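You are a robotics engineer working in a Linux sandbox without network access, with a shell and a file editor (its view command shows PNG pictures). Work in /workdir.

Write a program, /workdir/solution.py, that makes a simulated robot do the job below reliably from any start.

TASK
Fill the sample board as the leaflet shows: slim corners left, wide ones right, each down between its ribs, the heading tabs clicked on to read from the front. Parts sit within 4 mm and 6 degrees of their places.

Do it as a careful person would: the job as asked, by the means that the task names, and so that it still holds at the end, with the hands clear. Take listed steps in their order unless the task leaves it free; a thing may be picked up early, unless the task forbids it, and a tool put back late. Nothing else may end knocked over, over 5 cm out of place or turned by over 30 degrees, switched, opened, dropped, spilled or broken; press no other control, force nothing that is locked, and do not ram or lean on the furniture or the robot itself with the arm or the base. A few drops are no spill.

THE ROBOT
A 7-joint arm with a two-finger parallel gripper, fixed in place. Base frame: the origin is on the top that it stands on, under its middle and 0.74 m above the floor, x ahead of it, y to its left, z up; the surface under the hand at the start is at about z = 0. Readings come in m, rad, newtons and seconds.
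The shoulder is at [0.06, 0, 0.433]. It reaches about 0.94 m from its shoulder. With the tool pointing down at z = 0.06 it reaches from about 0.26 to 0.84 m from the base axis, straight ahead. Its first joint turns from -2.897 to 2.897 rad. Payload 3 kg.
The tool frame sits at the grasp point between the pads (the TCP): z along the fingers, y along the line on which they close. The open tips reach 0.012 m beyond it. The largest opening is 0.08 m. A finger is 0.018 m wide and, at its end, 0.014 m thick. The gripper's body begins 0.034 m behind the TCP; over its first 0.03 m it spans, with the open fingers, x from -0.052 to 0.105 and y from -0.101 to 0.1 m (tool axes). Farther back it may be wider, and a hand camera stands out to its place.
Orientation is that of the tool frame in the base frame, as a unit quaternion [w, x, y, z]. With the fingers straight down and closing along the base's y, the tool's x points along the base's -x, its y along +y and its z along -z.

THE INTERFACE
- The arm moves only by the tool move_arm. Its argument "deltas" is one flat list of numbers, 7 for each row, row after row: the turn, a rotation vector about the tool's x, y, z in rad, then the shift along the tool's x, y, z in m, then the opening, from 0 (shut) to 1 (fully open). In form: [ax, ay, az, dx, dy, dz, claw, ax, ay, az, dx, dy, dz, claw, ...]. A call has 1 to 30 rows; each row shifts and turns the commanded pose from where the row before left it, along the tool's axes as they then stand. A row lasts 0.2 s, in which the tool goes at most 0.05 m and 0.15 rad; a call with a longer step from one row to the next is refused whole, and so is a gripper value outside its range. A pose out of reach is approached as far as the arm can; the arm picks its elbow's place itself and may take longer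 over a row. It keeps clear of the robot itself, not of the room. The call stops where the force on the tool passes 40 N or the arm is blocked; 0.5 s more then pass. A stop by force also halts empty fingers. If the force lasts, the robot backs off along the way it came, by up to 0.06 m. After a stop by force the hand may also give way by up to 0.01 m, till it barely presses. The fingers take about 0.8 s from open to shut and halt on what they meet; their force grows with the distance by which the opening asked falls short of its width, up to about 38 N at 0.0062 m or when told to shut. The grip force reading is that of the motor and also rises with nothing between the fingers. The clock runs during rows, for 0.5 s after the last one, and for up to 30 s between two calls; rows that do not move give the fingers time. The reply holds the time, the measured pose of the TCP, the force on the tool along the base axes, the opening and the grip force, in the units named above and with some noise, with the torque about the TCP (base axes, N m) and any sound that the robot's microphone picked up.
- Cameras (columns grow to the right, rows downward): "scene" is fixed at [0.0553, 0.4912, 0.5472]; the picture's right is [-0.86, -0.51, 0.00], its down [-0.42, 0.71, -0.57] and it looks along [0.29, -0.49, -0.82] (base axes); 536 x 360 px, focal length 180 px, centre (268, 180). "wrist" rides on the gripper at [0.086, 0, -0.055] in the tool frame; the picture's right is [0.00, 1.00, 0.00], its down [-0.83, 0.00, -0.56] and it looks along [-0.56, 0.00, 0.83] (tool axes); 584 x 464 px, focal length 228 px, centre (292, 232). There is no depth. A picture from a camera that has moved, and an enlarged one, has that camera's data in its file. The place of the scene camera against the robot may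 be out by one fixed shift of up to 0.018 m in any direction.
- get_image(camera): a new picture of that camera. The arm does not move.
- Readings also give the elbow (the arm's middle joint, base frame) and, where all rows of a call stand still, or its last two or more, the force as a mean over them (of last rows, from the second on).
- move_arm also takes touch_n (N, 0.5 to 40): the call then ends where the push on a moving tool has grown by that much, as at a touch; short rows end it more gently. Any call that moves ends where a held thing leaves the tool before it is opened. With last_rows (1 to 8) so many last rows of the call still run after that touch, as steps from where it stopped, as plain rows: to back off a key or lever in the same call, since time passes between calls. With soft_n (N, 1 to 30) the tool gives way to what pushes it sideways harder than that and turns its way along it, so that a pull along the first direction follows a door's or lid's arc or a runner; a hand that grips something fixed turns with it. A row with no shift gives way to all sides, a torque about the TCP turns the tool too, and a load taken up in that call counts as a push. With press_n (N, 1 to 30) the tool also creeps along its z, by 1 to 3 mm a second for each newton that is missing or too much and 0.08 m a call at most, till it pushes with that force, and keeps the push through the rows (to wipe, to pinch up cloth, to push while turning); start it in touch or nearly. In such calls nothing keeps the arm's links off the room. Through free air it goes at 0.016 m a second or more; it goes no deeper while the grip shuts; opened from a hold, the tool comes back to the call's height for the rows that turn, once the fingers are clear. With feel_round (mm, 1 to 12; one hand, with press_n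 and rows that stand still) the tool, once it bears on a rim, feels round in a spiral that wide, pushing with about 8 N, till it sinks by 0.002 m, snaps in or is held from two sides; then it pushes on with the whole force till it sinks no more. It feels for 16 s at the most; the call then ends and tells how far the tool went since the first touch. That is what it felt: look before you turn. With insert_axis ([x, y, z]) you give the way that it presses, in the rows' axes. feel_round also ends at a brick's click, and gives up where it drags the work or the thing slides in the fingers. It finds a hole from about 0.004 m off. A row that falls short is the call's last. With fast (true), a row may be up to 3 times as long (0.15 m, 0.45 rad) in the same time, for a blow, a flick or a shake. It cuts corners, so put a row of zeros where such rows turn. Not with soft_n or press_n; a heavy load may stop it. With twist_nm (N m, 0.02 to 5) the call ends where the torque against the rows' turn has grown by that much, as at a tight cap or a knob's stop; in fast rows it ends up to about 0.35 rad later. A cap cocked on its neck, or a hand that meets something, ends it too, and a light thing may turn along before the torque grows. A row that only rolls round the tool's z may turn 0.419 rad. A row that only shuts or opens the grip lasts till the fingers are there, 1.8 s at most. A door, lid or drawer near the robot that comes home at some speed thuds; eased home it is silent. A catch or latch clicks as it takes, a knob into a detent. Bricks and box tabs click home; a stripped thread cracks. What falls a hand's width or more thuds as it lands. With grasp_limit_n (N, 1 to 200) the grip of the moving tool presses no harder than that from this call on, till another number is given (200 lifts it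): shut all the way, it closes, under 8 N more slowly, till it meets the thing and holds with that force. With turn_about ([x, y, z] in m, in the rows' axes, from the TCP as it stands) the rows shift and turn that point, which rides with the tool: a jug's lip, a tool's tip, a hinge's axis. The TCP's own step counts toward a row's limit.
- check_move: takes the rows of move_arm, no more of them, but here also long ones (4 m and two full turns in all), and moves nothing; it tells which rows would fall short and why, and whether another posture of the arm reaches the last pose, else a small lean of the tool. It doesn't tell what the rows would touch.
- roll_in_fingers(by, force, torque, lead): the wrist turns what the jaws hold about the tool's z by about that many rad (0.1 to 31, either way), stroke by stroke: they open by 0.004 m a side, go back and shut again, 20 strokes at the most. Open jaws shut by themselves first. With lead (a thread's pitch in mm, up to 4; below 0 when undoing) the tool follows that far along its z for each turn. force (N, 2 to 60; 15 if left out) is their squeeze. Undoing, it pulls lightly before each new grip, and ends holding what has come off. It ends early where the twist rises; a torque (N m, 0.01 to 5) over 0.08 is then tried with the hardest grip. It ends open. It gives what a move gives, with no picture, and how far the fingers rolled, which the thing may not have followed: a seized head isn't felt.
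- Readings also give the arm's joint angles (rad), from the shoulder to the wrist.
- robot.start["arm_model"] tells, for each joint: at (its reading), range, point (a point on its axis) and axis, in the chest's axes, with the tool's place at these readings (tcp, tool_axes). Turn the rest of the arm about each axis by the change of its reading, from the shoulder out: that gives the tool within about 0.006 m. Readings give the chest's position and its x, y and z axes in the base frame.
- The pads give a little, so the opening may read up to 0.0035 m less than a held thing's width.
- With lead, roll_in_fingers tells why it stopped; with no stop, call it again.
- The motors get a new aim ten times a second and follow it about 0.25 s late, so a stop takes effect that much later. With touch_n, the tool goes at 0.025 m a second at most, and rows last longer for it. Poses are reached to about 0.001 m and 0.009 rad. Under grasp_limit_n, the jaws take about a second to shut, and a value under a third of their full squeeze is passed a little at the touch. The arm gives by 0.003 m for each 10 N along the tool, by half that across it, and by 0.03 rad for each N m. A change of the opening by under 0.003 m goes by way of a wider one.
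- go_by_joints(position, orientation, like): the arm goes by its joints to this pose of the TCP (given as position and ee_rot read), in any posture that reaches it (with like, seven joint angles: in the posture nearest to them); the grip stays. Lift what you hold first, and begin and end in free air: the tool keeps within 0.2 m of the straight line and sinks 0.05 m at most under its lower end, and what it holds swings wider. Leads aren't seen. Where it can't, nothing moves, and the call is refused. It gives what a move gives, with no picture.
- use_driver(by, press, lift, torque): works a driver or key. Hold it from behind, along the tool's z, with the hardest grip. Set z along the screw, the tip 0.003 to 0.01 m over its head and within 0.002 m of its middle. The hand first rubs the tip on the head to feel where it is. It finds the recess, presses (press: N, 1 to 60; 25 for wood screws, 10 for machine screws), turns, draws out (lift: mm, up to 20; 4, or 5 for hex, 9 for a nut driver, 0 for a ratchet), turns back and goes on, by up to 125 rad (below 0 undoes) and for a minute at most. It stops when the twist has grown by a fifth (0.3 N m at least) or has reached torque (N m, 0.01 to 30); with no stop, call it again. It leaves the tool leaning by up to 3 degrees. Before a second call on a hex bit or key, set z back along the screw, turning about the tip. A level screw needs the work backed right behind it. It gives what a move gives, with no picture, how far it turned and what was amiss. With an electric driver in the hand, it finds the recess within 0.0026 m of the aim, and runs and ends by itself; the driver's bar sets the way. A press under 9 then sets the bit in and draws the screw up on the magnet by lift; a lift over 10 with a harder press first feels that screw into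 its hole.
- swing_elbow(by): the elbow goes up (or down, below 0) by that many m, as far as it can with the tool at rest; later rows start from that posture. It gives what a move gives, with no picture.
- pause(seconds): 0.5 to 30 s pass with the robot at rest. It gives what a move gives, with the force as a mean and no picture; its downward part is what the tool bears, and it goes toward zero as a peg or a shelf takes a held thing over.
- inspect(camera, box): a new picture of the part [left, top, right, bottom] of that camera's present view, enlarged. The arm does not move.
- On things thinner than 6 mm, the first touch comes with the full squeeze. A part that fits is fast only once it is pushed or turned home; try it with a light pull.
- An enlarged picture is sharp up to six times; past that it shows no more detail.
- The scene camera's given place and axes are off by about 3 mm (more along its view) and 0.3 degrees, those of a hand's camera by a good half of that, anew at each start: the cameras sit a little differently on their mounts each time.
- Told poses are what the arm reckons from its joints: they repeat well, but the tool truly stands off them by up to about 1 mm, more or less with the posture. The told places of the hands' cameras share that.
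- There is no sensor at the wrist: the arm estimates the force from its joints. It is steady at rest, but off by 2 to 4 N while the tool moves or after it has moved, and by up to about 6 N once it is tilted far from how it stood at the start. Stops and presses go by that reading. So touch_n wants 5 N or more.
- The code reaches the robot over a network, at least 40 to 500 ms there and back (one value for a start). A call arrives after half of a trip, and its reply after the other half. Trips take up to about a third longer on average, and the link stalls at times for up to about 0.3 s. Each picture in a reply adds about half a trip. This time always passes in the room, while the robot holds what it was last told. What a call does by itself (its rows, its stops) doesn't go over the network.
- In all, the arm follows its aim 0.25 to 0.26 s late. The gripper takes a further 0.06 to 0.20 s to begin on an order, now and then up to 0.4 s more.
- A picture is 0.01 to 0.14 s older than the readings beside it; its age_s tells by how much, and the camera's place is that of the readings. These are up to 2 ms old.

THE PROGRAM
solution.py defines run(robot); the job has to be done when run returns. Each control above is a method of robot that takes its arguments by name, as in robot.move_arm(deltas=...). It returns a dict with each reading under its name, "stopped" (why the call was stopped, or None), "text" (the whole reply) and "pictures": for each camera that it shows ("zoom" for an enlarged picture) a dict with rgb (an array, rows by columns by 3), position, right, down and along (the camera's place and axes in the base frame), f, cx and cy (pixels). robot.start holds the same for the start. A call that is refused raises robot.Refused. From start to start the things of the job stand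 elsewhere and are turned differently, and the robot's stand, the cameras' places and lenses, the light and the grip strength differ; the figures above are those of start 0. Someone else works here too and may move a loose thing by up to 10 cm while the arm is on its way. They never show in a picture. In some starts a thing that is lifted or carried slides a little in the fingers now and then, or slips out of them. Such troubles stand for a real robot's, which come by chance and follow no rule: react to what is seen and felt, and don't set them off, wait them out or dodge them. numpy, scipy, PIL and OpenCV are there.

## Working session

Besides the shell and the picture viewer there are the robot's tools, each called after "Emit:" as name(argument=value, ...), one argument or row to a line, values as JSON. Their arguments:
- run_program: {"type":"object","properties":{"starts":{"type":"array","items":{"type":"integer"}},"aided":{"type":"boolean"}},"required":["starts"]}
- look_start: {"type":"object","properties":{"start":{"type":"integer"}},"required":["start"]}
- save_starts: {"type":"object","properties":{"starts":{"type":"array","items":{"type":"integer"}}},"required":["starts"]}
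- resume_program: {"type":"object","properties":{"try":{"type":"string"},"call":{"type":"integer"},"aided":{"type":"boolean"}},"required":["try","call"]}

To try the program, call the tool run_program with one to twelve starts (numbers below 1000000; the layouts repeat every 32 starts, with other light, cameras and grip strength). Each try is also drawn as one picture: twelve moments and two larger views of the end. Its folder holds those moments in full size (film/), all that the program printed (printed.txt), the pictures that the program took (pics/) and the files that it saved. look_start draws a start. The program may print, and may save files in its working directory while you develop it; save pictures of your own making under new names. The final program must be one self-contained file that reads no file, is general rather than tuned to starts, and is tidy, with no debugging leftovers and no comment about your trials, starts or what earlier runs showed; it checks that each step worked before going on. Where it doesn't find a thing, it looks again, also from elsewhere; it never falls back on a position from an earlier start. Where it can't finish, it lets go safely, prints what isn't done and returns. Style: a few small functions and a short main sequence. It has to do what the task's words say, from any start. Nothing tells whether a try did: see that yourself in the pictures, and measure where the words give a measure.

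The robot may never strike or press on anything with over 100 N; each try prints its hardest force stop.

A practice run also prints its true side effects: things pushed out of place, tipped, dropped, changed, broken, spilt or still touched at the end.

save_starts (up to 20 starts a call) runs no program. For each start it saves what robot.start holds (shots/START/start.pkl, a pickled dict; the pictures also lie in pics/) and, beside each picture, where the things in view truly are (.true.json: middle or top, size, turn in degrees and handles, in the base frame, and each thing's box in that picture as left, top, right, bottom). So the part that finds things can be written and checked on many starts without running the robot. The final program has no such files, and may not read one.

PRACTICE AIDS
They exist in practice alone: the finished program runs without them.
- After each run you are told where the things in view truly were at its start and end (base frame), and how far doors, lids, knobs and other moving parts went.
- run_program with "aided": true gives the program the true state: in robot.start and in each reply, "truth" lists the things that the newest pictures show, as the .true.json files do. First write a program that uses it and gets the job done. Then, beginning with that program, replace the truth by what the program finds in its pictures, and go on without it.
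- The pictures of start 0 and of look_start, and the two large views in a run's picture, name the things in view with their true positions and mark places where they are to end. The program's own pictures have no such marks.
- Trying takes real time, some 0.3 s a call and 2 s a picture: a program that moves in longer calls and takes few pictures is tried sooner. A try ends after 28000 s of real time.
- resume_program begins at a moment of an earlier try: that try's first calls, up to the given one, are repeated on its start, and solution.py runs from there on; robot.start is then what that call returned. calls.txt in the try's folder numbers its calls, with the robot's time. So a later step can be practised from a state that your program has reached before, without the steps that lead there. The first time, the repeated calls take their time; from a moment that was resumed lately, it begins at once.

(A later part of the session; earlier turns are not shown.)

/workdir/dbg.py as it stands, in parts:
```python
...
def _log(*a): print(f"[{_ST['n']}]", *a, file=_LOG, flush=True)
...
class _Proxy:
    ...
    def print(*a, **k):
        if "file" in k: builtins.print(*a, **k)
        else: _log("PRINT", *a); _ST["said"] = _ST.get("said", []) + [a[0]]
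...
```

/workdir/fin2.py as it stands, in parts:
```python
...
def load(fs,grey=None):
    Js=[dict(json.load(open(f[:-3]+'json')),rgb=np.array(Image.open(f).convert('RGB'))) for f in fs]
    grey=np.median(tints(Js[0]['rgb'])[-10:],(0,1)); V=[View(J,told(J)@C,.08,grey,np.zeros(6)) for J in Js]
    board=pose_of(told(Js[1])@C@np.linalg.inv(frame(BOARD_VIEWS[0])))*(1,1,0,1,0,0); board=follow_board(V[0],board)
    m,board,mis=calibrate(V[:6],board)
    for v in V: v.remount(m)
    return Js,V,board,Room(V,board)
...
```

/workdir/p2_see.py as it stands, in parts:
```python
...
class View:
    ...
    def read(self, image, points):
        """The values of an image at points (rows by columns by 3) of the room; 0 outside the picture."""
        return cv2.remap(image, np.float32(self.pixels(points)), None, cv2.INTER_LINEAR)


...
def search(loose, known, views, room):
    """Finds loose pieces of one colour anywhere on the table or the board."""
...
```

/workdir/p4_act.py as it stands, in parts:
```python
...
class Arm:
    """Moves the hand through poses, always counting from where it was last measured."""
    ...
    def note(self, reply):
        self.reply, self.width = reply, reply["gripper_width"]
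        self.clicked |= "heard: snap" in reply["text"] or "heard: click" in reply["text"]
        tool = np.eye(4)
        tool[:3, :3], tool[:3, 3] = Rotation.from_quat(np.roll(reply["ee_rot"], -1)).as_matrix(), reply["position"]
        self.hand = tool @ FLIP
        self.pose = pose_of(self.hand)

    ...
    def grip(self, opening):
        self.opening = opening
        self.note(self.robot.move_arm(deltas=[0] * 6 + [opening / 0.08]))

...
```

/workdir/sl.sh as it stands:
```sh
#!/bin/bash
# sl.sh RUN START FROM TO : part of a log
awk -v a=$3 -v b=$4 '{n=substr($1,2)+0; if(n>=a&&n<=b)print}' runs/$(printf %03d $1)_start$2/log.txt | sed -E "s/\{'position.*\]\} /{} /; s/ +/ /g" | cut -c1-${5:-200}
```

```bash
cd /workdir && cat p3_plan.py
```

```text
# ---------------------------------------------------------------- planning

SLIDE_OPENING, TOPPLE_OPENING, TOW_OPENING = 0.024, 0.052, PEG_SPAN + 0.015
SKIM = 0.018    # a fingertip comes in and leaves this high over a piece, which may lie under the robot's plate
CRUISE = 0.076  # at this height of the hand, even a corner that droops in the fingers clears the seated ones


@dataclass(eq=False)
class Grasp:
    pose: np.ndarray  # of the hand in the piece's frame, before the fingers shut
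    held: np.ndarray  # the same, once they have drawn the piece into line
    laid: np.ndarray  # the same, as the piece is set down
    width: float
    opening: float
    lengthwise: bool  # only such a grasp leaves room to put the piece in its place


@cache
def list_grasps(piece):
    """The ways to hold a piece, best first: by its length, across it, and for tight spots askew or off centre."""
    w, quarter = piece.width, np.pi / 2
    if piece.text:
        lengthwise = [(0, 0, yaw) for yaw in (quarter, -quarter)]
        across = [(x, 0, yaw) for x in (0, 0.022, -0.022) for yaw in (0, np.pi)]
    else:
        lengthwise = [spot for v, turn in ((w / 2, 0), (w / 2, np.pi), (0.004, 0))
                      for spot in ((LEG / 2, v, turn - quarter), (v, LEG / 2, turn + np.pi))]
        across = [spot for u, turn in product((w + 0.014, w + 0.024, 0.057), (np.pi, 0))
                  for spot in ((u, w / 2, turn), (w / 2, u, turn + quarter))]
    kinds = [(lengthwise, TAB_LENGTH if piece.text else LEG, 0, 0)]
    skews = (0, 0.25, -0.25, 0.5, -0.5, 0.7, -0.7)
    kinds += [(across, w, skew, shift) for shift in (0, 0.016, -0.016) for skew in skews]
    grasps = []
    for spots, width, skew, shift in kinds:
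        opening = min(width / np.cos(skew) + 0.018 * abs(np.tan(skew)) + 2 * abs(shift) + 0.013, 0.08)
        tips = RIB + 0.001 if spots is lengthwise and not piece.text else 0.003
        for pitch, (x, y, yaw) in product((0, 0.3, 0.55, -0.25, 0.7, 0.8), spots):
            ahead, height = 0.006 * np.sin(pitch), tips + tip_drop(pitch)
            pose = compose(at(x, y, 0, yaw + skew), at(ahead, shift, height, 0, pitch))
            held = compose(at(x, y, 0, yaw), at(ahead, 0, height, 0, pitch))
            grasps.append(Grasp(pose, held, held, width, opening, spots is lengthwise))
    return grasps


@cache
def turning_grasp(piece):
    """The hold with which a tab is rolled onto its next side, or a corner is stood up to be tipped over."""
    w, quarter = piece.width, np.pi / 2
    if piece.text:
        held = at(0, -0.003, 0.018, quarter, -0.4)
        return Grasp(held, held, at(0, 0.01, 0.0185, quarter, 0.85), TAB_LENGTH, 0.08, True)
    held = at(0.0608, w / 2, 0.018, 0, 0.8)
    return Grasp(held, held, at(LEG - 0.001, w / 2, 0.061, 0, -0.77), w, w + 0.013, False)


def stood_up(corner, pose):
    """The pose of a corner that was stood up from this one; its face then looks along -y."""
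    return compose(pose, at(LEG + THICKNESS / 2, (LEG + corner.width) / 2, 0, np.pi / 2))


def tip_drop(pitch):
    """How far the lowest edge of a fingertip lies under the grasp point."""
    return 0.012 * np.cos(pitch) + 0.009 * abs(np.sin(pitch))


def hover(pose, piece_pose):
    """A hand's pose, raised till the piece clears the others."""
    return up(pose, max(0.042 - piece_pose[2], 0.025))


def radius(pose):
    return np.hypot(*(pose[:2] - SHOULDER[:2]))


def outward(pose, distance):
    return pose + distance * at(np.cos(bearing(pose)), np.sin(bearing(pose)))


def twist(pose):
    """The hand's turn against the arm, 0 in the middle of the last joint's range."""
    return wrap(pose[3] - bearing(pose) - np.pi / 4)


@np.errstate(invalid="ignore")
def solve_arm(poses):
    """For each pose and each of many angles of the last joint: all joint angles, and balls round elbow and wrist."""
    x, y, z, tcp = np.moveaxis(frame(poses)[:, None, :3], -1, 0)
    q7 = np.arange(*JOINT_RANGE[6], 0.025)[:, None] + np.zeros_like(tcp[..., :1])
    out = np.cos(q7) * x + np.sin(q7) * y
    wrist, axis6 = tcp + HAND_LENGTH * z - WRIST_OFFSET * out, np.cross(z, out)
    span = np.sqrt(dot(wrist - SHOULDER, wrist - SHOULDER))
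    line, (upper, fore) = (wrist - SHOULDER) / span, np.hypot((UPPER_ARM, FOREARM), ELBOW_OFFSET)
    spread = np.arccos((fore ** 2 + span ** 2 - upper ** 2) / (2 * fore * span)) + np.arctan(ELBOW_OFFSET / FOREARM)
    sideways, downward = dot(line, out), -dot(line, z)
    q6 = np.arctan2(sideways, downward) - np.arccos(np.cos(spread) / np.hypot(sideways, downward))
    axis5 = np.sin(q6) * out - np.cos(q6) * z
    axis4 = np.cross(line, axis5) / np.sin(spread)
    elbow = wrist - FOREARM * axis5 + ELBOW_OFFSET * np.cross(axis4, axis5)
    axis3 = (UPPER_ARM * (elbow - SHOULDER) - ELBOW_OFFSET * np.cross(axis4, elbow - SHOULDER)) / upper ** 2
    axis1 = np.array([0.0, 0.0, 1.0])
    axis2 = np.cross(axis1, axis3) * np.sign(dot(axis3[..., :2], line[..., :2]))
    axis2 /= np.sqrt(dot(axis2, axis2))
    joints = np.concatenate([angle((0, 1, 0), axis2, axis1), angle(axis1, axis3, axis2), angle(axis2, axis4, axis3),
                             angle(axis3, axis5, axis4), angle(axis4, axis6, axis5), q6, q7], -1)
    return joints, np.stack([elbow - 0.06 * axis4, elbow + 0.06 * axis4, wrist, wrist + 0.075 * axis6], -2)


def postures(room, poses):
    """The least twisted joint angles for each pose that keep the arm off itself and the walls, or None."""
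    joints, balls = solve_arm(poses)
    fits = ((joints >= JOINT_RANGE[:, 0]) & (joints <= JOINT_RANGE[:, 1])).all(-1) & (np.abs(joints[..., 4]) < 1.7)
    fits &= np.linalg.norm(balls[..., -1, :2] - SHOULDER[:2], axis=-1) > 0.132
    fits &= np.abs(joints[..., 6] + np.pi / 4 + twist(poses.T)[:, None]) < np.pi  # not a full turn off
    if room:
        to_walls = carry(frame(room.axes), np.array([(1, 0, -0.6), (0, 1, -0.6), (0, -1, -0.6)]))
        skin = balls[fits][:, :, None] + 0.085 * to_walls
        fits[fits] = (skin[..., 2] > room.under(skin)).all((1, 2))
    strain = np.where(fits, joints[..., 2] ** 2 + 0.3 * joints[..., 4] ** 2, np.inf)
    return joints[np.arange(len(joints)), strain.argmin(1)] if fits.any(1).all() else None


def in_the_open(room, pose):
    """The nearest pose that is well clear of the robot's base, the board, the walls and the leaflet."""
    pose = up(outward(pose, max(0.35 - radius(pose), 0)), max(CRUISE - pose[2], 0))
    if room:
        x, y, _ = local(room.axes, pose[None, :3])[0]
        x, y = min(x, room.foot - 0.1), np.clip(y, room.right + 0.16, room.left - 0.16)
        pose[:2] = compose(room.axes, at(x, y))[:2]
    return pose


def route(room, start, end):
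    """A way that leads out into the open, swings round the robot's base there, and leads in again."""
    first, last = in_the_open(room, start), in_the_open(room, end)
    ends = np.array([(bearing(p), p[2], np.clip(twist(q) + bearing(q) - bearing(p), -2.7, 2.7), *p[4:])
                     for p, q in ((first, start), (last, end))])
    count = int(max(*np.ptp(ends, 0) / (0.45, 0.3, 0.8, 0.5, 0.5), abs(radius(last) - radius(first)) / 0.09)) + 2
    radii = map(radius, np.linspace(first, last, count))
    swing = [at(SHOULDER[0] + r * np.cos(a), r * np.sin(a), z, a + turn + np.pi / 4, *lean)
             for r, (a, z, turn, *lean) in zip(radii, np.linspace(*ends, count))]
    return [in_the_open(room, pose) for pose in swing] + [end]


def refine(poses, step, turn):
    """The same way in steps of at most this length and turn."""
    way = [poses[0]]
    for pose in poses[1:]:
        change = pose - way[-1]
        change[3] = wrap(change[3])
        count = int(max(np.linalg.norm(change[:3]) / step, np.linalg.norm(change[3:]) / turn)) + 1
        way += list(way[-1] + np.outer(np.arange(1, count + 1) / count, change))
    return np.array(way)


@cache
def hand_points(opening):
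    return np.concatenate([lattice(box, 0.02) for box in HAND] + [lattice(box, 0.006) for box in fingers(opening)])


def is_free(room, heights, points):
    """Whether points lie above the heights and clear of the robot's plate and foot."""
    low, high = np.transpose(PLATE)
    in_plate = ((points > low - 0.005) & (points < high + 0.005)).all(-1)
    in_foot = (np.linalg.norm(points[..., :2] - SHOULDER[:2], axis=-1) < 0.1) & (points[..., 2] > low[2])
    return not (in_plate | in_foot | (points[..., 2] < room.under(points, heights))).any()


def is_clear(room, heights, poses, opening, load=np.zeros((0, 3))):
    """Whether the arm, the hand and a load (points in the hand's frame) can go along these poses."""
    points = np.r_[hand_points(opening), load]
    if abs(twist(poses[-1])) > 3 or not is_free(room, heights, carry(frame(poses[-1]), points)):
        return False
    way = refine(poses, 0.02, 0.2)
    joints = postures(room, way) if is_free(room, heights, carry(frame(way), points)) else None
    return joints is not None and np.abs(np.diff(joints[:, 3:], axis=0)).max() < 0.7


def behind(piece, back):
    return compose(piece.goal, at(-back * 0.5 ** 0.5, -back * 0.5 ** 0.5, RIB))


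def is_slidable(piece):
    """Whether the rib behind its slot is broad enough to lay it on."""
    return not piece.text and piece.colour != ROWS[-1][0]


def lies_behind(piece):
    """Whether a corner lies on the rib behind its slot."""
    x, y, z = local(piece.goal, piece.pose[None, :3])[0]
    in_line = -0.07 < x + y < -0.005 and abs(x - y) < 0.015 and abs(wrap(piece.pose[3] - piece.goal[3])) < 0.25
    return is_slidable(piece) and in_line and z < 0.012


class Planner:
    """Finds the next move for one piece. Each kind of move gives None where it is not needed or not possible."""

    def __init__(self, room, pieces, piece, start, barred):
        self.room, self.piece, self.start, self.barred, self.rim = room, piece, start, barred, rim_points(piece)
        self.heights, self.others, self.takeable = room.heights_with(pieces), room.heights_with(pieces, piece), {}

    def is_barred(self, hand):
        return any((np.abs(frame(hand) - frame(other)) @ (0.1, 0.1, 0.1, 1)).max() < 0.012 for other in self.barred)

    def way(self, start, pose, grip):
        hand = compose(pose, grip)
        return route(self.room, start, hover(hand, pose)) + [hand]

    def can_take(self, grasp):
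        if grasp not in self.takeable:
            way = self.way(self.start, self.piece.pose, grasp.pose)
            load = local(grasp.held, self.rim if self.piece.pose[2] == 0 else self.rim[:0])
            self.takeable[grasp] = (is_clear(self.room, self.heights, way, grasp.opening)
                                    and is_clear(self.room, self.others, way[-3:], grasp.width, load)
                                    and not self.is_barred(way[-1]))
        return self.takeable[grasp]

    def can_hold(self, grasp, pose, grip):
        way = self.way(self.start, pose, grip)
        return (is_clear(self.room, self.others, way[-3:], grasp.opening, local(grasp.held, self.rim))
                and not self.is_barred(way[-1]))

    def can_carry(self, grasp, pose, target):
        lifted = hover(compose(pose, grasp.pose), pose)
        way = [lifted] + self.way(lifted, target, grasp.laid)
        return (self.can_hold(grasp, target, grasp.laid)
                and is_clear(self.room, self.others, way, grasp.width, local(grasp.held, self.rim)))

    def can_bring(self, grasp, target):
        return self.can_take(grasp) and self.can_carry(grasp, self.piece.pose, target)

    def can_sweep(self, way, opening):
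        return is_clear(self.room, self.others, route(self.room, self.start, way[0]) + way[1:], opening)

    def can_turn(self, pose):
        grasp = turning_grasp(self.piece)
        return (is_clear(self.room, self.others, self.way(self.start, pose, grasp.pose), grasp.opening)
                and self.can_carry(grasp, pose, pose)
                and (self.piece.text or self.tipping_way(stood_up(self.piece, pose), (1,))))

    def free_spots(self, turns):
        """Poses on the bare table with room all round the piece, in easy reach, the nearest first."""
        places = lattice(((0.1, 0.6), (-0.6, 0.6)), 0.025)
        gaps = np.linalg.norm(places - self.piece.pose[:2], axis=1)
        needed = (self.rim[:, None] + lattice(((-0.012, 0.012), (-0.012, 0.012), (0, 0)), 0.012)).reshape(-1, 3)
        for place, turn in product(places[np.argsort(gaps)][np.sort(gaps) > 0.04], turns):
            spot = at(*place, 0, self.piece.goal[3] + turn)
            if 0.28 < radius(spot) < 0.52 and is_free(self.room, self.others, carry(frame(spot), needed)):
                yield spot

    def endings(self, backs=(0.012, 0.02, 0.027, 0.034, 0.041)):
        """The grasps with which the piece can be laid in its place, and then those for the rib behind it."""
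        piece = self.piece
        targets = [piece.goal] + [behind(piece, back) for back in backs if is_slidable(piece)]
        return ((grasp, target) for target in targets for grasp in list_grasps(piece)
                if grasp.lengthwise and self.can_hold(grasp, target, grasp.laid))

    def stage(self, suits, turns=(0,)):
        """A grasp and a spot on the table that suits the move after it."""
        grasps = list(islice(filter(self.can_take, list_grasps(self.piece)), 4))
        spots = filter(suits, self.free_spots(turns)) if grasps else ()
        return next(((grasp, spot) for spot in spots for grasp in grasps if self.can_bring(grasp, spot)), None)

    def stroke(self, target, sides):
        """Where a fingertip on the piece's top begins and ends to wipe it to a target; side 0 is with shut fingers."""
        piece = self.piece
        spots = [(x, y, THICKNESS) for x, y in ((0.01, 0.01), (0.005, 0.005), (0.055, 0.005), (0.005, 0.055))]
        spots = [(x, 0, TAB_HEIGHT) for x in (0, 0.024, -0.024)] if piece.text else spots
        turns = sorted(np.arange(-np.pi, np.pi, np.pi / 24), key=abs)
        for side, spot, pitch, turn in product(sides, spots, (0.3, 0.55, 0, 0.45, 0.8, 1.0), turns):
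            edge, opening = at(-0.009 * np.sign(pitch), 0.052 * side, 0.012), 0.08 * abs(side)
            tip = compose(at(*spot, turn - piece.slot[3], pitch), edge)
            first, last = compose(piece.pose * (1, 1, 1, 1, 0, 0), tip), compose(target, tip)
            if (is_clear(self.room, self.others, [last, first], opening) and not self.is_barred(first)
                    and self.can_sweep([up(first, SKIM)], opening)):
                return first, last, opening
        return None

    def tipping_way(self, pose, sides):
        """The way of the fingers, one at each end of a corner that stands at this pose, that tips it over."""
        for side, yaw, pitch in product(sides, (-np.pi / 2, np.pi / 2), (0, 0.3)):
            first, last = (compose(pose, at(0, side * y, 0.052, yaw, pitch)) for y in (-0.04, 0.03))
            way = [up(first, 0.04), first, last, up(last, 0.04)]
            if self.can_sweep(way, TOPPLE_OPENING):
                return way
        return None

    def tow(self, home):
        """Where to take the board by its middle pegs and where to leave it, if it was moved and that hinders."""
        shift = at(*(home - self.room.board)[:2])
        if np.linalg.norm(shift) < 0.012 or any(self.endings(())):
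            return None
        end = home + 0.006 * shift / np.linalg.norm(shift)  # the board lags behind the hand
        for pitch, yaw in product((0, 0.3, 0.55), (0, np.pi)):
            grip = at(PEG_ROW, 0, FELT_Z + 0.002 + tip_drop(pitch), yaw, pitch)
            first, last = compose(self.room.board, grip), compose(end, grip)
            way = [up(first, 0.03), first, last, up(last, 0.03)]
            if self.can_sweep(way, TOW_OPENING) and not self.is_barred(first):
                return first, last
        return None

    def topple(self):
        """The way that tips a standing corner over."""
        return self.tipping_way(self.piece.pose, (1, -1)) if self.piece.lie == "standing" else None

    def turn(self):
        """The grasp that turns an upset piece where it lies, else a move to a spot where that can be done."""
        if self.piece.lie != "over":
            return None
        grasp = turning_grasp(self.piece)
        if self.can_take(grasp) and self.can_turn(self.piece.pose):
            return grasp, self.piece.pose
        return self.stage(self.can_turn, np.arange(0, 2 * np.pi, np.pi / 4))

    def slide(self):
        """The way of the fingers, astride its apex, that slides a corner off the rib and into its slot."""
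        piece = self.piece
        if piece.pushes < 2 and lies_behind(piece):
            level, middle = at(*piece.pose[:2], FELT_Z + RIB, piece.pose[3]), SLIDE_OPENING / 8 ** 0.5
            for pitch in (0.3, 0.55, 0.8):
                edges = at(middle, middle, 0.0015 + 0.018 * np.sin(pitch), -piece.slot[3], pitch)
                tips = compose(edges, at(0.009, 0, 0.012))
                first, last = compose(level, tips - at(0.005, 0.005)), compose(behind(piece, -0.001), tips)
                if self.can_sweep([up(first, 0.03), first, last], SLIDE_OPENING) and not self.is_barred(first):
                    return first, last
        return None

    def push(self, reach, tries):
        """The stroke that brings a piece home from close by."""
        piece = self.piece
        close = piece.pose[2] - piece.goal[2] < 0.012 and apart(piece, piece.pose, piece.goal) < reach
        return self.stroke(piece.goal, (0,)) if close and piece.pushes < tries else None

    def lift(self):
        """A grasp and a target: the piece's place, else the rib behind it, else a spot to take it from anew."""
        if self.piece.lie != "up":
            return None
        on_table = self.piece.pose[2] == 0  # only there is its height sure
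        endings = list(self.endings(())) or list(self.endings())
        if not endings:
            return None if on_table else self.stage(lambda spot: True)
        for grasp, target in endings if on_table else ():
            if self.can_bring(grasp, target):
                return grasp, target
        return self.stage(lambda spot: any(self.can_hold(grasp, spot, grasp.held) for grasp, _ in endings[:3]))

    def drag(self):
        """A stroke that draws a piece on the table towards the open, if it could be put in its place from there."""
        pose = self.piece.pose
        if pose[2] == 0 and self.piece.lie != "standing" and any(self.endings()):
            x, y = (in_the_open(self.room, pose) - pose)[:2]
            for length, heading in product((0.08, 0.04), np.arctan2(y, x) + np.array([0, 0.4, -0.4, 0.8, -0.8])):
                target = pose + length * at(np.cos(heading), np.sin(heading))
                if is_free(self.room, self.others, carry(frame(np.linspace(pose, target, 9)), self.rim)):
                    if stroke := self.stroke(target, (0, 1, -1)):
                        return stroke
        return None
```

```bash
cd /workdir && ./sl.sh 40 119 120 150 300; cat runs/040_start119/printed.txt; sed -n 138,143p runs/040_start119/calls.txt | cut -c1-300
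```

```text
[120] move_arm 3 [360.2, 504.2, 60.0] w65.2 F [-1.0, -0.0, 0.0] q4 1.98 side -5 t159 
[121] go_by_joints 0 [360.0, 504.0, 76.0] w65.2 F [-2.0, -0.0, -1.0] q4 2.00 side -4 t159 
[122] go_by_joints 0 [346.5, 434.5, 76.1] w65.2 F [-2.0, 2.0, -1.0] q4 2.24 side -5 t161 
[123] go_by_joints 0 [327.6, 368.6, 75.9] w65.2 F [-1.0, 0.0, 0.0] q4 2.45 side -1 t162 
[124] go_by_joints 0 [327.6, 369.2, 60.5] w65.2 F [-0.0, 0.0, 0.0] q4 2.43 side -1 t162 
[125] held slim white corner pic 21 score 0.91 moved (0.5 0.0 0.0 0.0°) err (-0.3 -0.4 0.5 0.3°) true-goal (0.9 1.7 28.0 -0.0°)
[126] move_arm 1 {'touch_n': 8} [327.2, 367.1, 42.7] w65.2 F [-0.0, -0.0, -0.0] q4 2.41 side -0 t164 
[127] move_arm 8 {'touch_n': 8} [327.6, 368.3, 31.8] w65.2 F [2.0, -4.0, 2.0] q4 2.39 side 0 t166 
[127] SEAT slim white corner True (0.1 -0.1 -0.2 0.1°) False
[128] move_arm 1 [327.6, 368.3, 31.8] w74.2 F [-1.0, -1.0, 1.0] q4 2.39 side -0 t167 
[129] move_arm 2 [327.5, 368.4, 59.1] w74.2 F [-2.0, -1.0, -1.0] q4 2.43 side 0 t168 
[130] refit slim white corner pic 22 score 0.91 moved (0.8 -0.5 0.0 -1.1°) err (-0.1 -1.2 -0.0 -1.1°) true-goal (0.9 0.7 0.0 -0.0°)
[130] CHOOSE slim black corner up at (225.6 5.2 0.0 143.5°) grasp (-10.1 60.9 17.8 -118.6° 46° 0°) w 0.012 to (350.0 -100.0 0.0 137.0°)
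[131] go_by_joints 0 [327.5, 368.5, 76.2] w74.2 F [-1.0, 1.0, -1.0] q4 2.45 side -0 t171 
[132] move_arm 1 [327.5, 368.5, 76.1] w68.2 F [-1.0, 1.0, -1.0] q4 2.45 side -0 t172 
[133] go_by_joints 0 [368.3, 174.9, 75.8] w68.2 F [-1.0, 2.0, -0.0] q4 2.61 side 9 t174 
[134] go_by_joints 0 [408.5, 30.7, 76.5] w68.2 F [-1.0, 0.0, -0.0] q4 2.46 side 30 t176 
[135] go_by_joints 0 [389.8, -115.7, 75.5] w68.2 F [-2.0, 1.0, -1.0] q4 2.32 side 60 t177 
[136] go_by_joints 0 [326.2, -94.5, 70.6] w68.2 F [-1.0, -0.0, -2.0] q4 2.52 side 63 t179 
[137] go_by_joints 0 [261.0, -72.1, 65.1] w68.2 F [0.0, 0.0, -2.0] q4 2.69 side 79 t180 
[138] go_by_joints 0 [197.4, -49.6, 59.3] w68.2 F [-0.0, -1.0, -0.0] q4 2.85 side 117 t181 
[139] refit slim black corner pic 23 score 0.97 moved (-1.3 -0.3 0.0 0.0°) err (-0.9 -0.4 0.0 -0.5°) true-goal None
[140] move_arm 2 {'touch_n': 8} [195.8, -50.3, 18.1] w68.2 F [-2.0, 1.0, 0.0] q4 2.77 side 138 t183 
[141] move_arm 1 [197.6, -49.2, 20.5] w11.2 F [-0.0, -0.0, 4.0] q4 2.78 side 134 t184 stopped in row 1: the force on the tool passed its limit at 105 N (the readings are from after the stop) 
[142] move_arm 3 [195.7, -50.0, 60.1] w11.2 F [-2.0, 0.0, -2.0] q4 2.85 side 119 t186 
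[143] go_by_joints 0 [261.0, -71.9, 65.2] w11.2 F [-3.0, 1.0, -1.0] q4 2.68 side 79 t187 
[144] go_by_joints 0 [325.0, -94.1, 70.3] w11.2 F [-1.0, 1.0, -1.0] q4 2.51 side 67 t188 
[145] go_by_joints 0 [389.8, -116.5, 76.0] w11.2 F [-2.0, 1.0, -1.0] q4 2.31 side 60 t189 
[146] go_by_joints 0 [387.5, -116.1, 76.0] w11.0 F [-2.0, -1.0, -0.0] q4 2.42 side 80 t190 
[147] go_by_joints 0 [348.7, -126.2, 67.8] w11.0 F [-0.0, 0.0, -1.0] q4 2.52 side 92 t191 
[148] go_by_joints 0 [309.4, -134.3, 59.1] w11.0 F [0.0, 0.0, -1.0] q4 2.60 side 108 t192 
[149] move_arm 1 {'touch_n': 8} [309.9, -134.5, 29.6] w11.0 F [-1.0, 1.0, -0.0] q4 2.54 side 120 t194 
[150] move_arm 1 {'touch_n': 8} [310.8, -134.5, 22.1] w11.0 F [-1.0, -0.0, -2.0] q4 2.52 side 122 t195 stopped in row 1: the force on the tool changed by as much as was asked 
2 prints; last: The board is filled.
138 180.7 s go_by_joints
139 180.8 s get_image
140 183.2 s move_arm
141 184.5 s move_arm
142 185.7 s move_arm
143 186.8 s go_by_joints
```

```bash
cd /workdir && ls runs/040_start119/pics | sed -n 20,50p | tr '\n' ' '; ls runs/040_start119/film; sed -n 1,60p p1_model.py
```

```text
040_wrist.png 047_wrist.json 047_wrist.png 051_wrist.json 051_wrist.png 064_wrist.json 064_wrist.png 075_wrist.json 075_wrist.png 081_wrist.json 081_wrist.png 089_wrist.json 089_wrist.png 100_wrist.json 100_wrist.png 106_wrist.json 106_wrist.png 115_wrist.json 115_wrist.png 127_wrist.json 127_wrist.png 133_wrist.json 133_wrist.png 140_wrist.json 140_wrist.png 149_wrist.json 149_wrist.png 154_wrist.json 154_wrist.png 165_wrist.json 165_wrist.png 00_0s.png
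01_36s.png
02_82s.png
03_117s.png
04_162s.png
05_226s.png
06_281s.png
07_389s.png
08_532s.png
09_658s.png
10_772s.png
11_867s.png
"""Fills the corner sample board. The hand camera finds the board, the room and the pieces;
each piece is then picked, checked in the hand, put in its place and checked again."""
from copy import copy
from dataclasses import dataclass, replace
from functools import cache, partial
from itertools import islice, product

import cv2
import numpy as np
from scipy.optimize import least_squares, linear_sum_assignment
from scipy.spatial.transform import Rotation

# Lengths are in m. A pose is (x, y, z, yaw, pitch, roll). The board's frame has x to the back and y to the left.
FELT_HALF, FELT_Z, RIM, RIB = np.array([0.1525, 0.162]), 0.014, 0.006, 0.005
COLUMNS = (("slim", 0.012, 0.108, "green"), ("medium", 0.017, 0.0, "blue"), ("wide", 0.022, -0.108, "orange"))
ROWS = (("red", -0.0894), ("brown", -0.0387), ("gold", 0.012), ("white", 0.0627), ("black", 0.1134))
TAB_COLOURS = [column[3] for column in COLUMNS]
LEG, THICKNESS, TAB_LENGTH, TAB_WIDTH, TAB_HEIGHT = 0.066, 0.017, 0.068, 0.020, 0.013
PEG_ROW, PEG_SPAN = 0.1402, 0.049
LETTERING = {"SLIM": (0.041, 0.013), "MEDIUM": (0.051, 0.010), "WIDE": (0.047, 0.0135)}
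LEAFLET_HEIGHT, LEAFLET_DEPTH = 0.265, 0.193

# Where the hand looks from, in the board's frame.
BOARD_VIEWS = ((0.05, 0, 0.28, 0, 0.45, 0), (0.03, 0, 0.24, -1.0, 0.4, 0), (0.02, -0.08, 0.11, -0.8, 0.25, 0),
               (0.02, 0.08, 0.11, 0.8, 0.25, 0), (0, 0, 0.24, 1.5, 0.4, 0))
TABLE_VIEWS = ((-0.02, 0.28, 0.26, 0, 0.5, 0), (0.17, 0.28, 0.28, 0, 0.25, 0),
               (0.17, -0.28, 0.28, 0, 0.25, 0), (0, -0.28, 0.26, 0, 0.5, 0))

SHOULDER = np.array([0.06, 0.0, 0.433])
UPPER_ARM, FOREARM, ELBOW_OFFSET, WRIST_OFFSET, HAND_LENGTH = 0.316, 0.384, 0.0825, 0.088, 0.207
JOINT_RANGE = np.array([(-2.8, 2.8), (-1.7, 1.7), (-2.8, 2.8), (0.4, 2.92), (-2.8, 2.8), (-0.5, 3.0), (-3.61, 2.04)])
FLIP = np.diag([-1.0, 1.0, -1.0, 1.0])  # from the hand's frame (z up the fingers, camera at -x) to the tool's
PLATE = ((-0.15, 0.146), (-0.13, 0.217), (0.07, 0.10))
HAND = (((-0.022, 0.022), (-0.104, 0.104), (0.034, 0.105)),   # body
        ((-0.112, 0.055), (-0.018, 0.018), (0.045, 0.085)),   # camera and bracket
        ((-0.045, 0.045), (-0.045, 0.045), (0.105, 0.290)),   # flange
        ((-0.070, 0.0), (-0.070, 0.0), (0.110, 0.155)))       # handle

# Each colour is a line from sheen to shade: log red/green, log blue/green, log brightness against the ground.
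SHADES = {"table": ((0.15, -0.29, 0.3), (0.15, -0.29, -0.9)),
          "felt": ((-0.12, 0.01, 0.3), (-0.14, 0.0, -0.8)),
          "black": ((-0.03, 0.02, -0.2), (-0.03, 0.01, -1.8)),
          "white": ((0.0, -0.02, 0.9), (0.0, -0.02, 0.1)),
          "gold": ((0.03, -0.5, 0.5), (0.25, -1.2, -0.5)),
          "brown": ((0.14, -0.06, -0.1), (0.38, -0.3, -1.0)),
          "red": ((0.43, 0.0, 0.1), (1.2, -0.1, -0.8)),
          "green": ((-0.3, -0.15, 0.0), (-0.9, -0.4, -0.8)),
          "blue": ((-0.25, 0.3, 0.0), (-0.7, 0.7, -0.8)),
          "orange": ((0.38, -0.33, 0.2), (0.7, -1.0, -0.7))}
LOOKALIKES = {"black": ("white",), "white": ("black", "brown")}  # what sheen and shade make of these, close by


@dataclass(eq=False)
class Piece:
    """A corner (origin at its outer apex, legs along x and y) or a tab (origin in its middle, x along its text)."""
    name: str
    colour: str
    width: float
    outline: np.ndarray  # a row for each side, anticlockwise: start x, start y, height, whether it is painted
    slot: np.ndarray     # its place in the board's frame
```

View /workdir/runs/040_start119/pics/140_wrist.png

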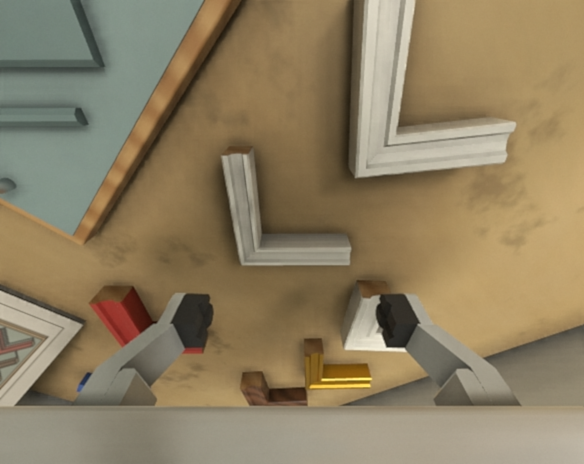

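```bash
cd /workdir && cat > t70.py <<'EOF'
import re,glob,collections
# statistics of grip calls by kind of grasp
rows=[]
for f in sorted(glob.glob('runs/*/log.txt')):
    L=open(f).read().split('\n'); g=None
    for i,l in enumerate(L):
        m=re.search(r'CHOOSE (.*) (up|over) at (\(.*?\)) grasp \((.*?)\) w ([\d.]+)',l)
        if m: g=m; seen=0; continue
        if g and 'move_arm 1 ' in l and '{' not in l and "touch_n" in L[i-1] and 'SEAT' not in L[i-1]:
            p0=re.search(r'\[([-\d., ]+)\] w([\d.]+)',L[i-1]); p1=re.search(r'\[([-\d., ]+)\] w([\d.]+) F \[(.*?)\]',l)
            if not p0 or not p1: continue
            a=list(map(float,p0[1].split(','))); b=list(map(float,p1[1].split(',')))
            if float(p1[2])<float(p0[2])-2:
                gr=[float(x.strip('°')) for x in g[4].split()]
                rows.append((f[5:-8],l.split()[0],g[1],gr,float(g[5]),float(p0[2]),float(p1[2]),round(b[2]-a[2],1),p1[3],'stopped' in l and re.search(r'at (\d+) N',l)[1]))
                g=None
print(len(rows))
sk=[r for r in rows if r[4]<0.06 and r[5]-r[4]*1e3>15]
print('skewed/shifted',len(sk))
for r in sk: print(r)
print('stops', [r for r in rows if r[-1] and r not in sk])
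EOF
python3 t70.py | cut -c1-220
```

```text
1214
skewed/shifted 37
('021_start10', '[250]', 'medium black corner', [6.6, 53.6, 18.0, -118.6, 40.0, 0.0], 0.017, 42.5, 16.5, 0.1, '-2.0, -1.0, 1.0', False)
('021_start10', '[637]', 'wide tab', [-0.0, -16.0, 15.0, -180.0], 0.02, 64.8, 19.4, 0.2, '-1.0, 0.0, 1.0', False)
('028_start2', '[128]', 'slim red corner', [36.0, 6.0, 15.0, -165.7], 0.012, 30.4, 11.2, -0.2, '0.0, 0.0, 0.0', False)
('029_start2', '[127]', 'slim brown corner', [6.0, 57.0, 15.0, -75.7], 0.012, 29.9, 11.2, 0.1, '0.0, -0.0, -0.0', False)
('029_start2', '[532]', 'medium tab', [-20.3, 0.4, 17.1, 14.3, 17.0, 0.0], 0.02, 37.7, 19.2, 0.1, '-1.0, -0.0, 0.0', False)
('029_start4', '[134]', 'slim red corner', [6.0, 26.0, 15.0, -49.9], 0.012, 44.2, 11.6, 0.1, '2.0, 0.0, 2.0', False)
('029_start4', '[490]', 'medium black corner', [-6.4, 63.1, 17.1, -118.6, 17.0, 0.0], 0.017, 74.5, 16.3, -0.3, '2.0, 1.0, 1.0', False)
('029_start6', '[465]', 'medium tab', [-14.6, -14.7, 18.0, -139.9, 40.0, 0.0], 0.02, 79.4, 19.3, -0.5, '-2.0, -0.0, 0.0', False)
('029_start6', '[503]', 'wide tab', [23.6, -0.9, 17.1, -28.6, 17.0, 0.0], 0.02, 45.5, 19.3, 0.2, '-2.0, 2.0, 1.0', False)
('029_start7', '[90]', 'slim gold corner', [34.3, 5.6, 17.1, -165.7, 17.0, 0.0], 0.012, 29.6, 11.5, 0.0, '1.0, -1.0, 1.0', False)
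('030_start40', '[429]', 'medium tab', [20.3, 0.4, 17.1, 165.7, 17.0, 0.0], 0.02, 38.2, 19.1, 1.8, '2.0, -1.0, 3.0', False)
('030_start43', '[306]', 'medium black corner', [7.8, 58.3, 16.9, -61.4, -14.0, -0.0], 0.017, 42.1, 16.3, 0.0, '0.0, -1.0, 1.0', False)
('030_start43', '[503]', 'medium tab', [-25.0, 0.8, 17.9, 165.7, 32.0, 0.0], 0.02, 38.4, 19.1, 0.0, '-3.0, -0.0, -1.0', False)
('031_start50', '[401]', 'medium tab', [-24.8, -1.5, 17.9, -151.4, 32.0, 0.0], 0.02, 45.6, 19.3, 0.5, '0.0, 1.0, 4.0', False)
('031_start50', '[442]', 'wide tab', [3.8, -2.1, 17.8, -28.6, 46.0, 0.0], 0.02, 45.7, 19.5, 0.3, '-0.0, -1.0, 2.0', False)
('031_start56', '[505]', 'medium tab', [-20.3, 0.4, 17.1, 14.3, 17.0, 0.0], 0.02, 38.8, 19.6, -1.6, '-4.0, -4.0, -2.0', False)
('032_start60', '[476]', 'medium tab', [-3.0, -0.8, 17.9, -165.7, 32.0, 0.0], 0.02, 38.5, 19.5, -0.1, '1.0, 2.0, 3.0', False)
('032_start62', '[684]', 'wide tab', [1.1, -1.0, 16.9, 139.9, -14.0, 0.0], 0.02, 54.6, 19.4, 0.1, '-1.0, -1.0, 2.0', False)
('032_start63', '[748]', 'slim tab', [23.7, -0.4, 17.1, -14.3, 17.0, -0.0], 0.02, 38.2, 19.3, -0.1, '-1.0, -1.0, -1.0', False)
('032_start63', '[788]', 'medium tab', [4.9, -15.5, 17.9, -151.4, 32.0, 0.0], 0.02, 76.4, 19.5, 0.0, '1.0, -0.0, -1.0', False)
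('033_start56', '[584]', 'medium tab', [-20.3, 0.4, 17.1, 14.3, 17.0, 0.0], 0.02, 38.8, 19.6, 0.1, '-2.0, -1.0, -0.0', False)
('033_start63', '[436]', 'slim tab', [23.7, -0.4, 17.1, -14.3, 17.0, -0.0], 0.02, 38.2, 19.5, 0.0, '-0.0, 1.0, -1.0', False)
('033_start63', '[476]', 'medium tab', [-22.0, 0.0, 15.0, 151.4], 0.02, 45.8, 19.3, -0.1, '-0.0, -1.0, -1.0', False)
('033_start74', '[264]', 'medium black corner', [7.0, 54.2, 17.9, -118.6, 32.0, 0.0], 0.017, 42.3, 16.2, -0.2, '-1.0, 1.0, 3.0', False)
('033_start74', '[985]', 'wide tab', [-0.0, -16.0, 15.0, -180.0], 0.02, 65.5, 19.0, 0.2, '-0.0, -0.0, 1.0', False)
('033_start85', '[266]', 'medium black corner', [36.7, -7.5, 17.8, -180.0, 46.0, 0.0], 0.017, 62.4, 16.4, -0.2, '-0.0, 1.0, -1.0', False)
('036_start200', '[506]', 'medium tab', [20.3, 0.4, 17.1, 165.7, 17.0, 0.0], 0.02, 38.5, 19.5, -0.3, '-1.0, 1.0, 1.0', False)
('036_start45', '[511]', 'slim tab', [0.0, 0.0, 15.0, 28.6], 0.02, 45.2, 19.4, -0.1, '-0.0, 3.0, 1.0', False)
('036_start51', '[522]', 'medium tab', [1.7, -0.4, 17.1, -14.3, 17.0, -0.0], 0.02, 38.5, 19.6, 0.2, '-0.0, 0.0, 0.0', False)
('039_start106', '[683]', 'wide tab', [-0.0, -16.0, 15.0, -180.0], 0.02, 65.5, 19.1, 0.1, '-1.0, 1.0, 0.0', False)
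('039_start94', '[903]', 'wide tab', [1.3, -0.7, 16.9, 151.4, -14.0, 0.0], 0.02, 45.6, 19.5, 0.6, '2.0, -0.0, 4.0', False)
('040_start103', '[96]', 'slim gold corner', [34.3, 5.6, 17.1, -165.7, 17.0, 0.0], 0.012, 29.8, 11.2, 0.0, '1.0, -1.0, 0.0', False)
('040_start106', '[266]', 'medium black corner', [7.0, 54.2, 17.9, -118.6, 32.0, 0.0], 0.017, 42.0, 16.2, 0.0, '-2.0, 1.0, -1.0', False)
('040_start106', '[695]', 'wide tab', [-0.0, -16.0, 15.0, -180.0], 0.02, 65.3, 19.1, -0.3, '-1.0, 1.0, 1.0', False)
('040_start119', '[141]', 'slim black corner', [-10.1, 60.9, 17.8, -118.6, 46.0, 0.0], 0.012, 68.2, 11.2, 2.4, '-0.0, -0.0, 4.0', '105')
('040_start119', '[558]', 'medium tab', [-14.1, -14.3, 17.9, -139.9, 32.0, 0.0], 0.02, 80.0, 19.2, 0.5, '-2.0, -1.0, -0.0', False)
('040_start98', '[699]', 'medium tab', [-20.3, 0.4, 17.1, 14.3, 17.0, 0.0], 0.02, 37.8, 19.4, 0.0, '-1.0, -0.0, -0.0', False)
stops []
```

```bash
cd /workdir && cat > t71.py <<'EOF'
import pickle,numpy as np
from PIL import Image
R=pickle.load(open('runs/040_start119/rec.pkl','rb'))
for r in R['rec']:
    if r['kind']=='look' and r['pic']==23:
        Image.fromarray(r['picture']['rgb']).resize((876,696)).save('v/a.png')
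        for t in r['truth']: print(t['name'],t['centre'],t.get('yaw'),t.get('tilt'))
EOF
python3 t71.py
```

```text
sample board [0.298, 0.241, 0.011] -88.0 0
slim black corner sample [0.198, 0.001, 0.009] -81.0 0
slim white corner sample [0.329, 0.35, 0.023] -88.0 0
slim gold corner sample [0.279, 0.348, 0.023] -87.0 0
slim brown corner sample [0.227, 0.347, 0.023] -88.0 0
slim red corner sample [0.176, 0.344, 0.023] -88.0 0
medium black corner sample [0.249, -0.162, 0.009] -119.0 0
medium white corner sample [0.278, 0.484, 0.009] -82.0 0
medium gold corner sample [0.445, 0.641, 0.009] -85.0 0
medium brown corner sample [0.441, -0.016, 0.009] -89.0 0
medium red corner sample [0.371, -0.013, 0.009] -94.0 0
wide black corner sample [0.45, -0.156, 0.009] -91.0 0
wide white corner sample [0.369, 0.608, 0.009] -92.0 0
wide gold corner sample [0.519, -0.035, 0.009] -77.0 0
wide brown corner sample [0.532, 0.645, 0.009] -81.0 0
wide red corner sample [0.509, 0.484, 0.009] -89.0 0
```

View /workdir/v/a.png

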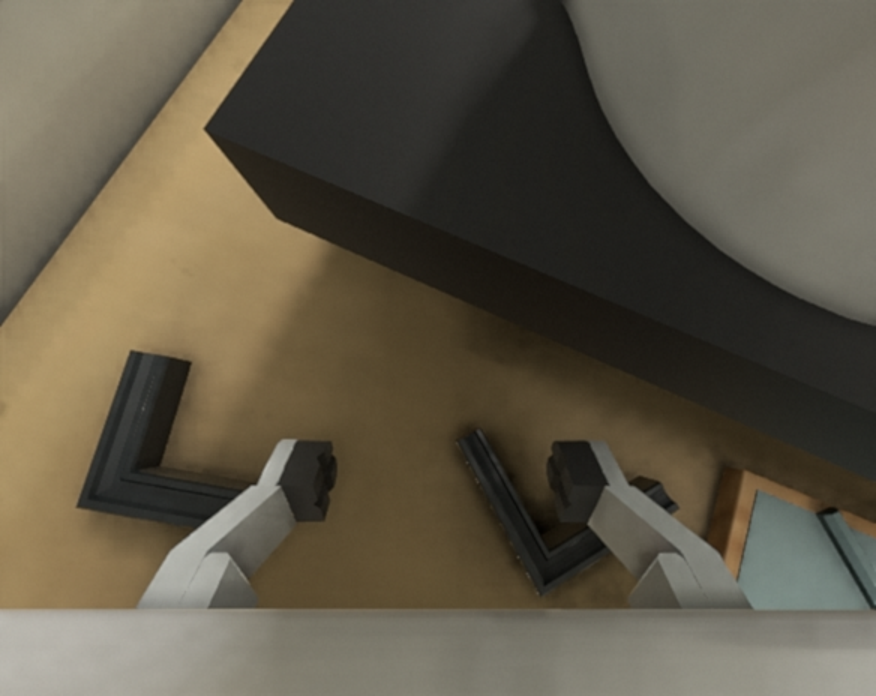

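```bash
cd /workdir && cat build.sh && cat x_push.py | head -30; cat > x_grip.py <<'EOF'
def _run(robot):
    arm = Arm(robot)
    arm.grip(0)
    print("after", arm.reply["stopped"], arm.width, arm.pose)
    robot.get_image(camera="wrist")
EOF
./build.sh x_grip.py
```

```text
#!/bin/bash
cd /workdir
if [ "$1" = final ]; then cat p[0-9]_*.py > solution.py; else cat p[0-9]_*.py dbg.py $1 > solution.py; fi
python -c "import ast;ast.parse(open('solution.py').read())" && wc -l solution.py

def _run(robot):
    job = Job(robot); arm = job.arm; p = job.pieces[10]; arm.opening = .074
    P, G = at(.2461, .1336, .019, np.radians(134)), at(.2121, .1342, .019, np.radians(134))
    g, pitch = .024, .55
    tip = compose(at(g / 8 ** .5, g / 8 ** .5, .001 + .018 * np.sin(pitch), -.75 * np.pi, pitch), at(.009, 0, .012))
    first, last = compose(compose(P, at(-.005, -.005)), tip), compose(G, tip)
    def peek(tag):
        job.look(); t = [t for t in _ST["truth"] if "wide red" in t["name"]]
        _log("PEEK", tag, _mm(arm.pose - last), np.round(arm.reply["wrist_force"]), t and (t[0]["centre"], t[0]["yaw"], t[0]["tilt"], t[0]["foot_top_z"]))
    arm.travel(None, up(first, 0.03), g)
    arm.go([first], touch_n=8); peek("down")
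    for k in (20, 8, 4, 2, 0, -2, -4):
        arm.attempt([last + at(k / 1000)], step=.003, touch_n=6); peek(k)
        if arm.reply["stopped"]: break
    arm.go([arm.pose + at(.004), arm.pose + at(.004, 0, .03)]); peek("up")
1392 solution.py
```

Emit:
resume_program(
  try="040_start119",
  call=140,
  aided=true,
)

```text
start 119: the program ran to its end; ended at 185 s after 2 calls; force stops 1, the hardest at 105 N; side effects: sb slim black is still touched; picture: runs/041_start119/film.png
truly, at the start (base frame, m): sample board middle [0.298, 0.241, 0.011], turned -88.0 degrees; slim black corner sample middle [0.198, 0.001, 0.009], turned -81.0 degrees; slim white corner sample middle [0.362, 0.485, 0.009], turned -88.0 degrees; slim gold corner sample middle [0.353, -0.178, 0.009], turned -96.0 degrees; slim brown corner sample middle [0.286, 0.615, 0.009], turned -67.0 degrees; slim red corner sample middle [0.442, 0.483, 0.009], turned -87.0 degrees; medium black corner sample middle [0.249, -0.162, 0.009], turned -119.0 degrees; medium white corner sample middle [0.278, 0.484, 0.009], turned -82.0 degrees; medium gold corner sample middle [0.445, 0.641, 0.009], turned -85.0 degrees; medium brown corner sample middle [0.441, -0.016, 0.009], turned -89.0 degrees; medium red corner sample middle [0.371, -0.013, 0.009], turned -94.0 degrees; wide black corner sample middle [0.45, -0.156, 0.009], turned -91.0 degrees; wide white corner sample middle [0.369, 0.608, 0.009], turned -92.0 degrees; wide gold corner sample middle [0.519, -0.035, 0.009], turned -77.0 degrees; wide brown corner sample middle [0.532, 0.645, 0.009], turned -81.0 degrees; wide red corner sample middle [0.509, 0.484, 0.009], turned -89.0 degrees
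truly, at the end (base frame, m): sample board middle [0.298, 0.241, 0.011], turned -88.0 degrees; slim black corner sample middle [0.233, -0.015, 0.009], turned -106.0 degrees; slim white corner sample middle [0.329, 0.35, 0.023], turned -88.0 degrees; slim gold corner sample middle [0.279, 0.348, 0.023], turned -87.0 degrees; slim brown corner sample middle [0.227, 0.347, 0.023], turned -88.0 degrees; slim red corner sample middle [0.176, 0.344, 0.023], turned -88.0 degrees; medium black corner sample middle [0.249, -0.162, 0.009], turned -119.0 degrees; medium white corner sample middle [0.278, 0.484, 0.009], turned -82.0 degrees; medium gold corner sample middle [0.445, 0.641, 0.009], turned -85.0 degrees; medium brown corner sample middle [0.441, -0.016, 0.009], turned -89.0 degrees; medium red corner sample middle [0.371, -0.013, 0.009], turned -94.0 degrees; wide black corner sample middle [0.45, -0.156, 0.009], turned -91.0 degrees; wide white corner sample middle [0.369, 0.608, 0.009], turned -92.0 degrees; wide gold corner sample middle [0.519, -0.035, 0.009], turned -77.0 degrees; wide brown corner sample middle [0.532, 0.645, 0.009], turned -81.0 degrees; wide red corner sample middle [0.509, 0.484, 0.009], turned -89.0 degrees
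1 prints; last: after
```

```bash
cd /workdir && cat > x_grip.py <<'EOF'
def _run(robot):
    arm = Arm(robot)
    def peek(tag):
        out = robot.get_image(camera="wrist"); t = [t for t in out["truth"] if "slim black" in t["name"]]
        _log("PEEK", tag, t and (t[0]["centre"], t[0]["yaw"], t[0]["tilt"]), arm.reply["grip_force"])
    for k in (6, 200):
        arm.note(robot.move_arm(deltas=[0] * 7, grasp_limit_n=k)); peek(k)
EOF
./build.sh x_grip.py
```

```text
1394 solution.py
```

Emit:
resume_program(
  try="040_start119",
  call=140,
  aided=true,
)

```text
start 119: the program ran to its end; ended at 189 s after 4 calls; force stops 1, the hardest at 40 N; side effects: sb slim black is still touched; picture: runs/042_start119/film.png
truly, at the start (base frame, m): sample board middle [0.298, 0.241, 0.011], turned -88.0 degrees; slim black corner sample middle [0.198, 0.001, 0.009], turned -81.0 degrees; slim white corner sample middle [0.362, 0.485, 0.009], turned -88.0 degrees; slim gold corner sample middle [0.353, -0.178, 0.009], turned -96.0 degrees; slim brown corner sample middle [0.286, 0.615, 0.009], turned -67.0 degrees; slim red corner sample middle [0.442, 0.483, 0.009], turned -87.0 degrees; medium black corner sample middle [0.249, -0.162, 0.009], turned -119.0 degrees; medium white corner sample middle [0.278, 0.484, 0.009], turned -82.0 degrees; medium gold corner sample middle [0.445, 0.641, 0.009], turned -85.0 degrees; medium brown corner sample middle [0.441, -0.016, 0.009], turned -89.0 degrees; medium red corner sample middle [0.371, -0.013, 0.009], turned -94.0 degrees; wide black corner sample middle [0.45, -0.156, 0.009], turned -91.0 degrees; wide white corner sample middle [0.369, 0.608, 0.009], turned -92.0 degrees; wide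 gold corner sample middle [0.519, -0.035, 0.009], turned -77.0 degrees; wide brown corner sample middle [0.532, 0.645, 0.009], turned -81.0 degrees; wide red corner sample middle [0.509, 0.484, 0.009], turned -89.0 degrees
truly, at the end (base frame, m): sample board middle [0.298, 0.241, 0.011], turned -88.0 degrees; slim black corner sample middle [0.229, -0.012, 0.009], turned -99.0 degrees; slim white corner sample middle [0.329, 0.35, 0.023], turned -88.0 degrees; slim gold corner sample middle [0.279, 0.348, 0.023], turned -87.0 degrees; slim brown corner sample middle [0.227, 0.347, 0.023], turned -88.0 degrees; slim red corner sample middle [0.176, 0.344, 0.023], turned -88.0 degrees; medium black corner sample middle [0.249, -0.162, 0.009], turned -119.0 degrees; medium white corner sample middle [0.278, 0.484, 0.009], turned -82.0 degrees; medium gold corner sample middle [0.445, 0.641, 0.009], turned -85.0 degrees; medium brown corner sample middle [0.441, -0.016, 0.009], turned -89.0 degrees; medium red corner sample middle [0.371, -0.013, 0.009], turned -94.0 degrees; wide black corner sample middle [0.45, -0.156, 0.009], turned -91.0 degrees; wide white corner sample middle [0.369, 0.608, 0.009], turned -92.0 degrees; wide gold corner sample middle [0.519, -0.035, 0.009], turned -77.0 degrees; wide brown corner sample middle [0.532, 0.645, 0.009], turned -81.0 degrees; wide red corner sample middle [0.509, 0.484, 0.009], turned -89.0 degrees
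0 prints; last:
```

```bash
cd /workdir && cat runs/042_start119/log.txt | cut -c1-260
```

```text
[1]   move_arm 1 {'grasp_limit_n': 6} [197.2, -49.6, 20.9] w12.2 F [1.0, -0.0, 1.0] q4 2.78 side 135 t188 stopped in row 1: the force on the tool passed its limit at 40 N (the readings are from after the stop) 
[2] PEEK 6 ([0.228, -0.011, 0.009], -99.0, 0) 6.0
[3]   move_arm 1 {'grasp_limit_n': 200} [196.9, -50.0, 21.5] w11.2 F [-2.0, -0.0, 2.0] q4 2.78 side 135 t189  
[4] PEEK 200 ([0.229, -0.012, 0.009], -99.0, 1) 34.0
[4] cpu 0.03558593900000001 MB 96
```

```bash
cd /workdir && cat > x_grip.py <<'EOF'
def _run(robot):
    arm = Arm(robot)
    def peek(tag):
        out = robot.get_image(camera="wrist"); t = [t for t in out["truth"] if "slim black" in t["name"]]
        _log("PEEK", tag, t and (t[0]["centre"], t[0]["yaw"], t[0]["tilt"]), arm.reply["grip_force"])
    for k in (56, 48, 44, 40, 36, 32, 28, 24, 20, 16, 12, 0):
        arm.note(robot.move_arm(deltas=[0] * 6 + [k / 80])); peek(k)
EOF
./build.sh x_grip.py
```

```text
1394 solution.py
```

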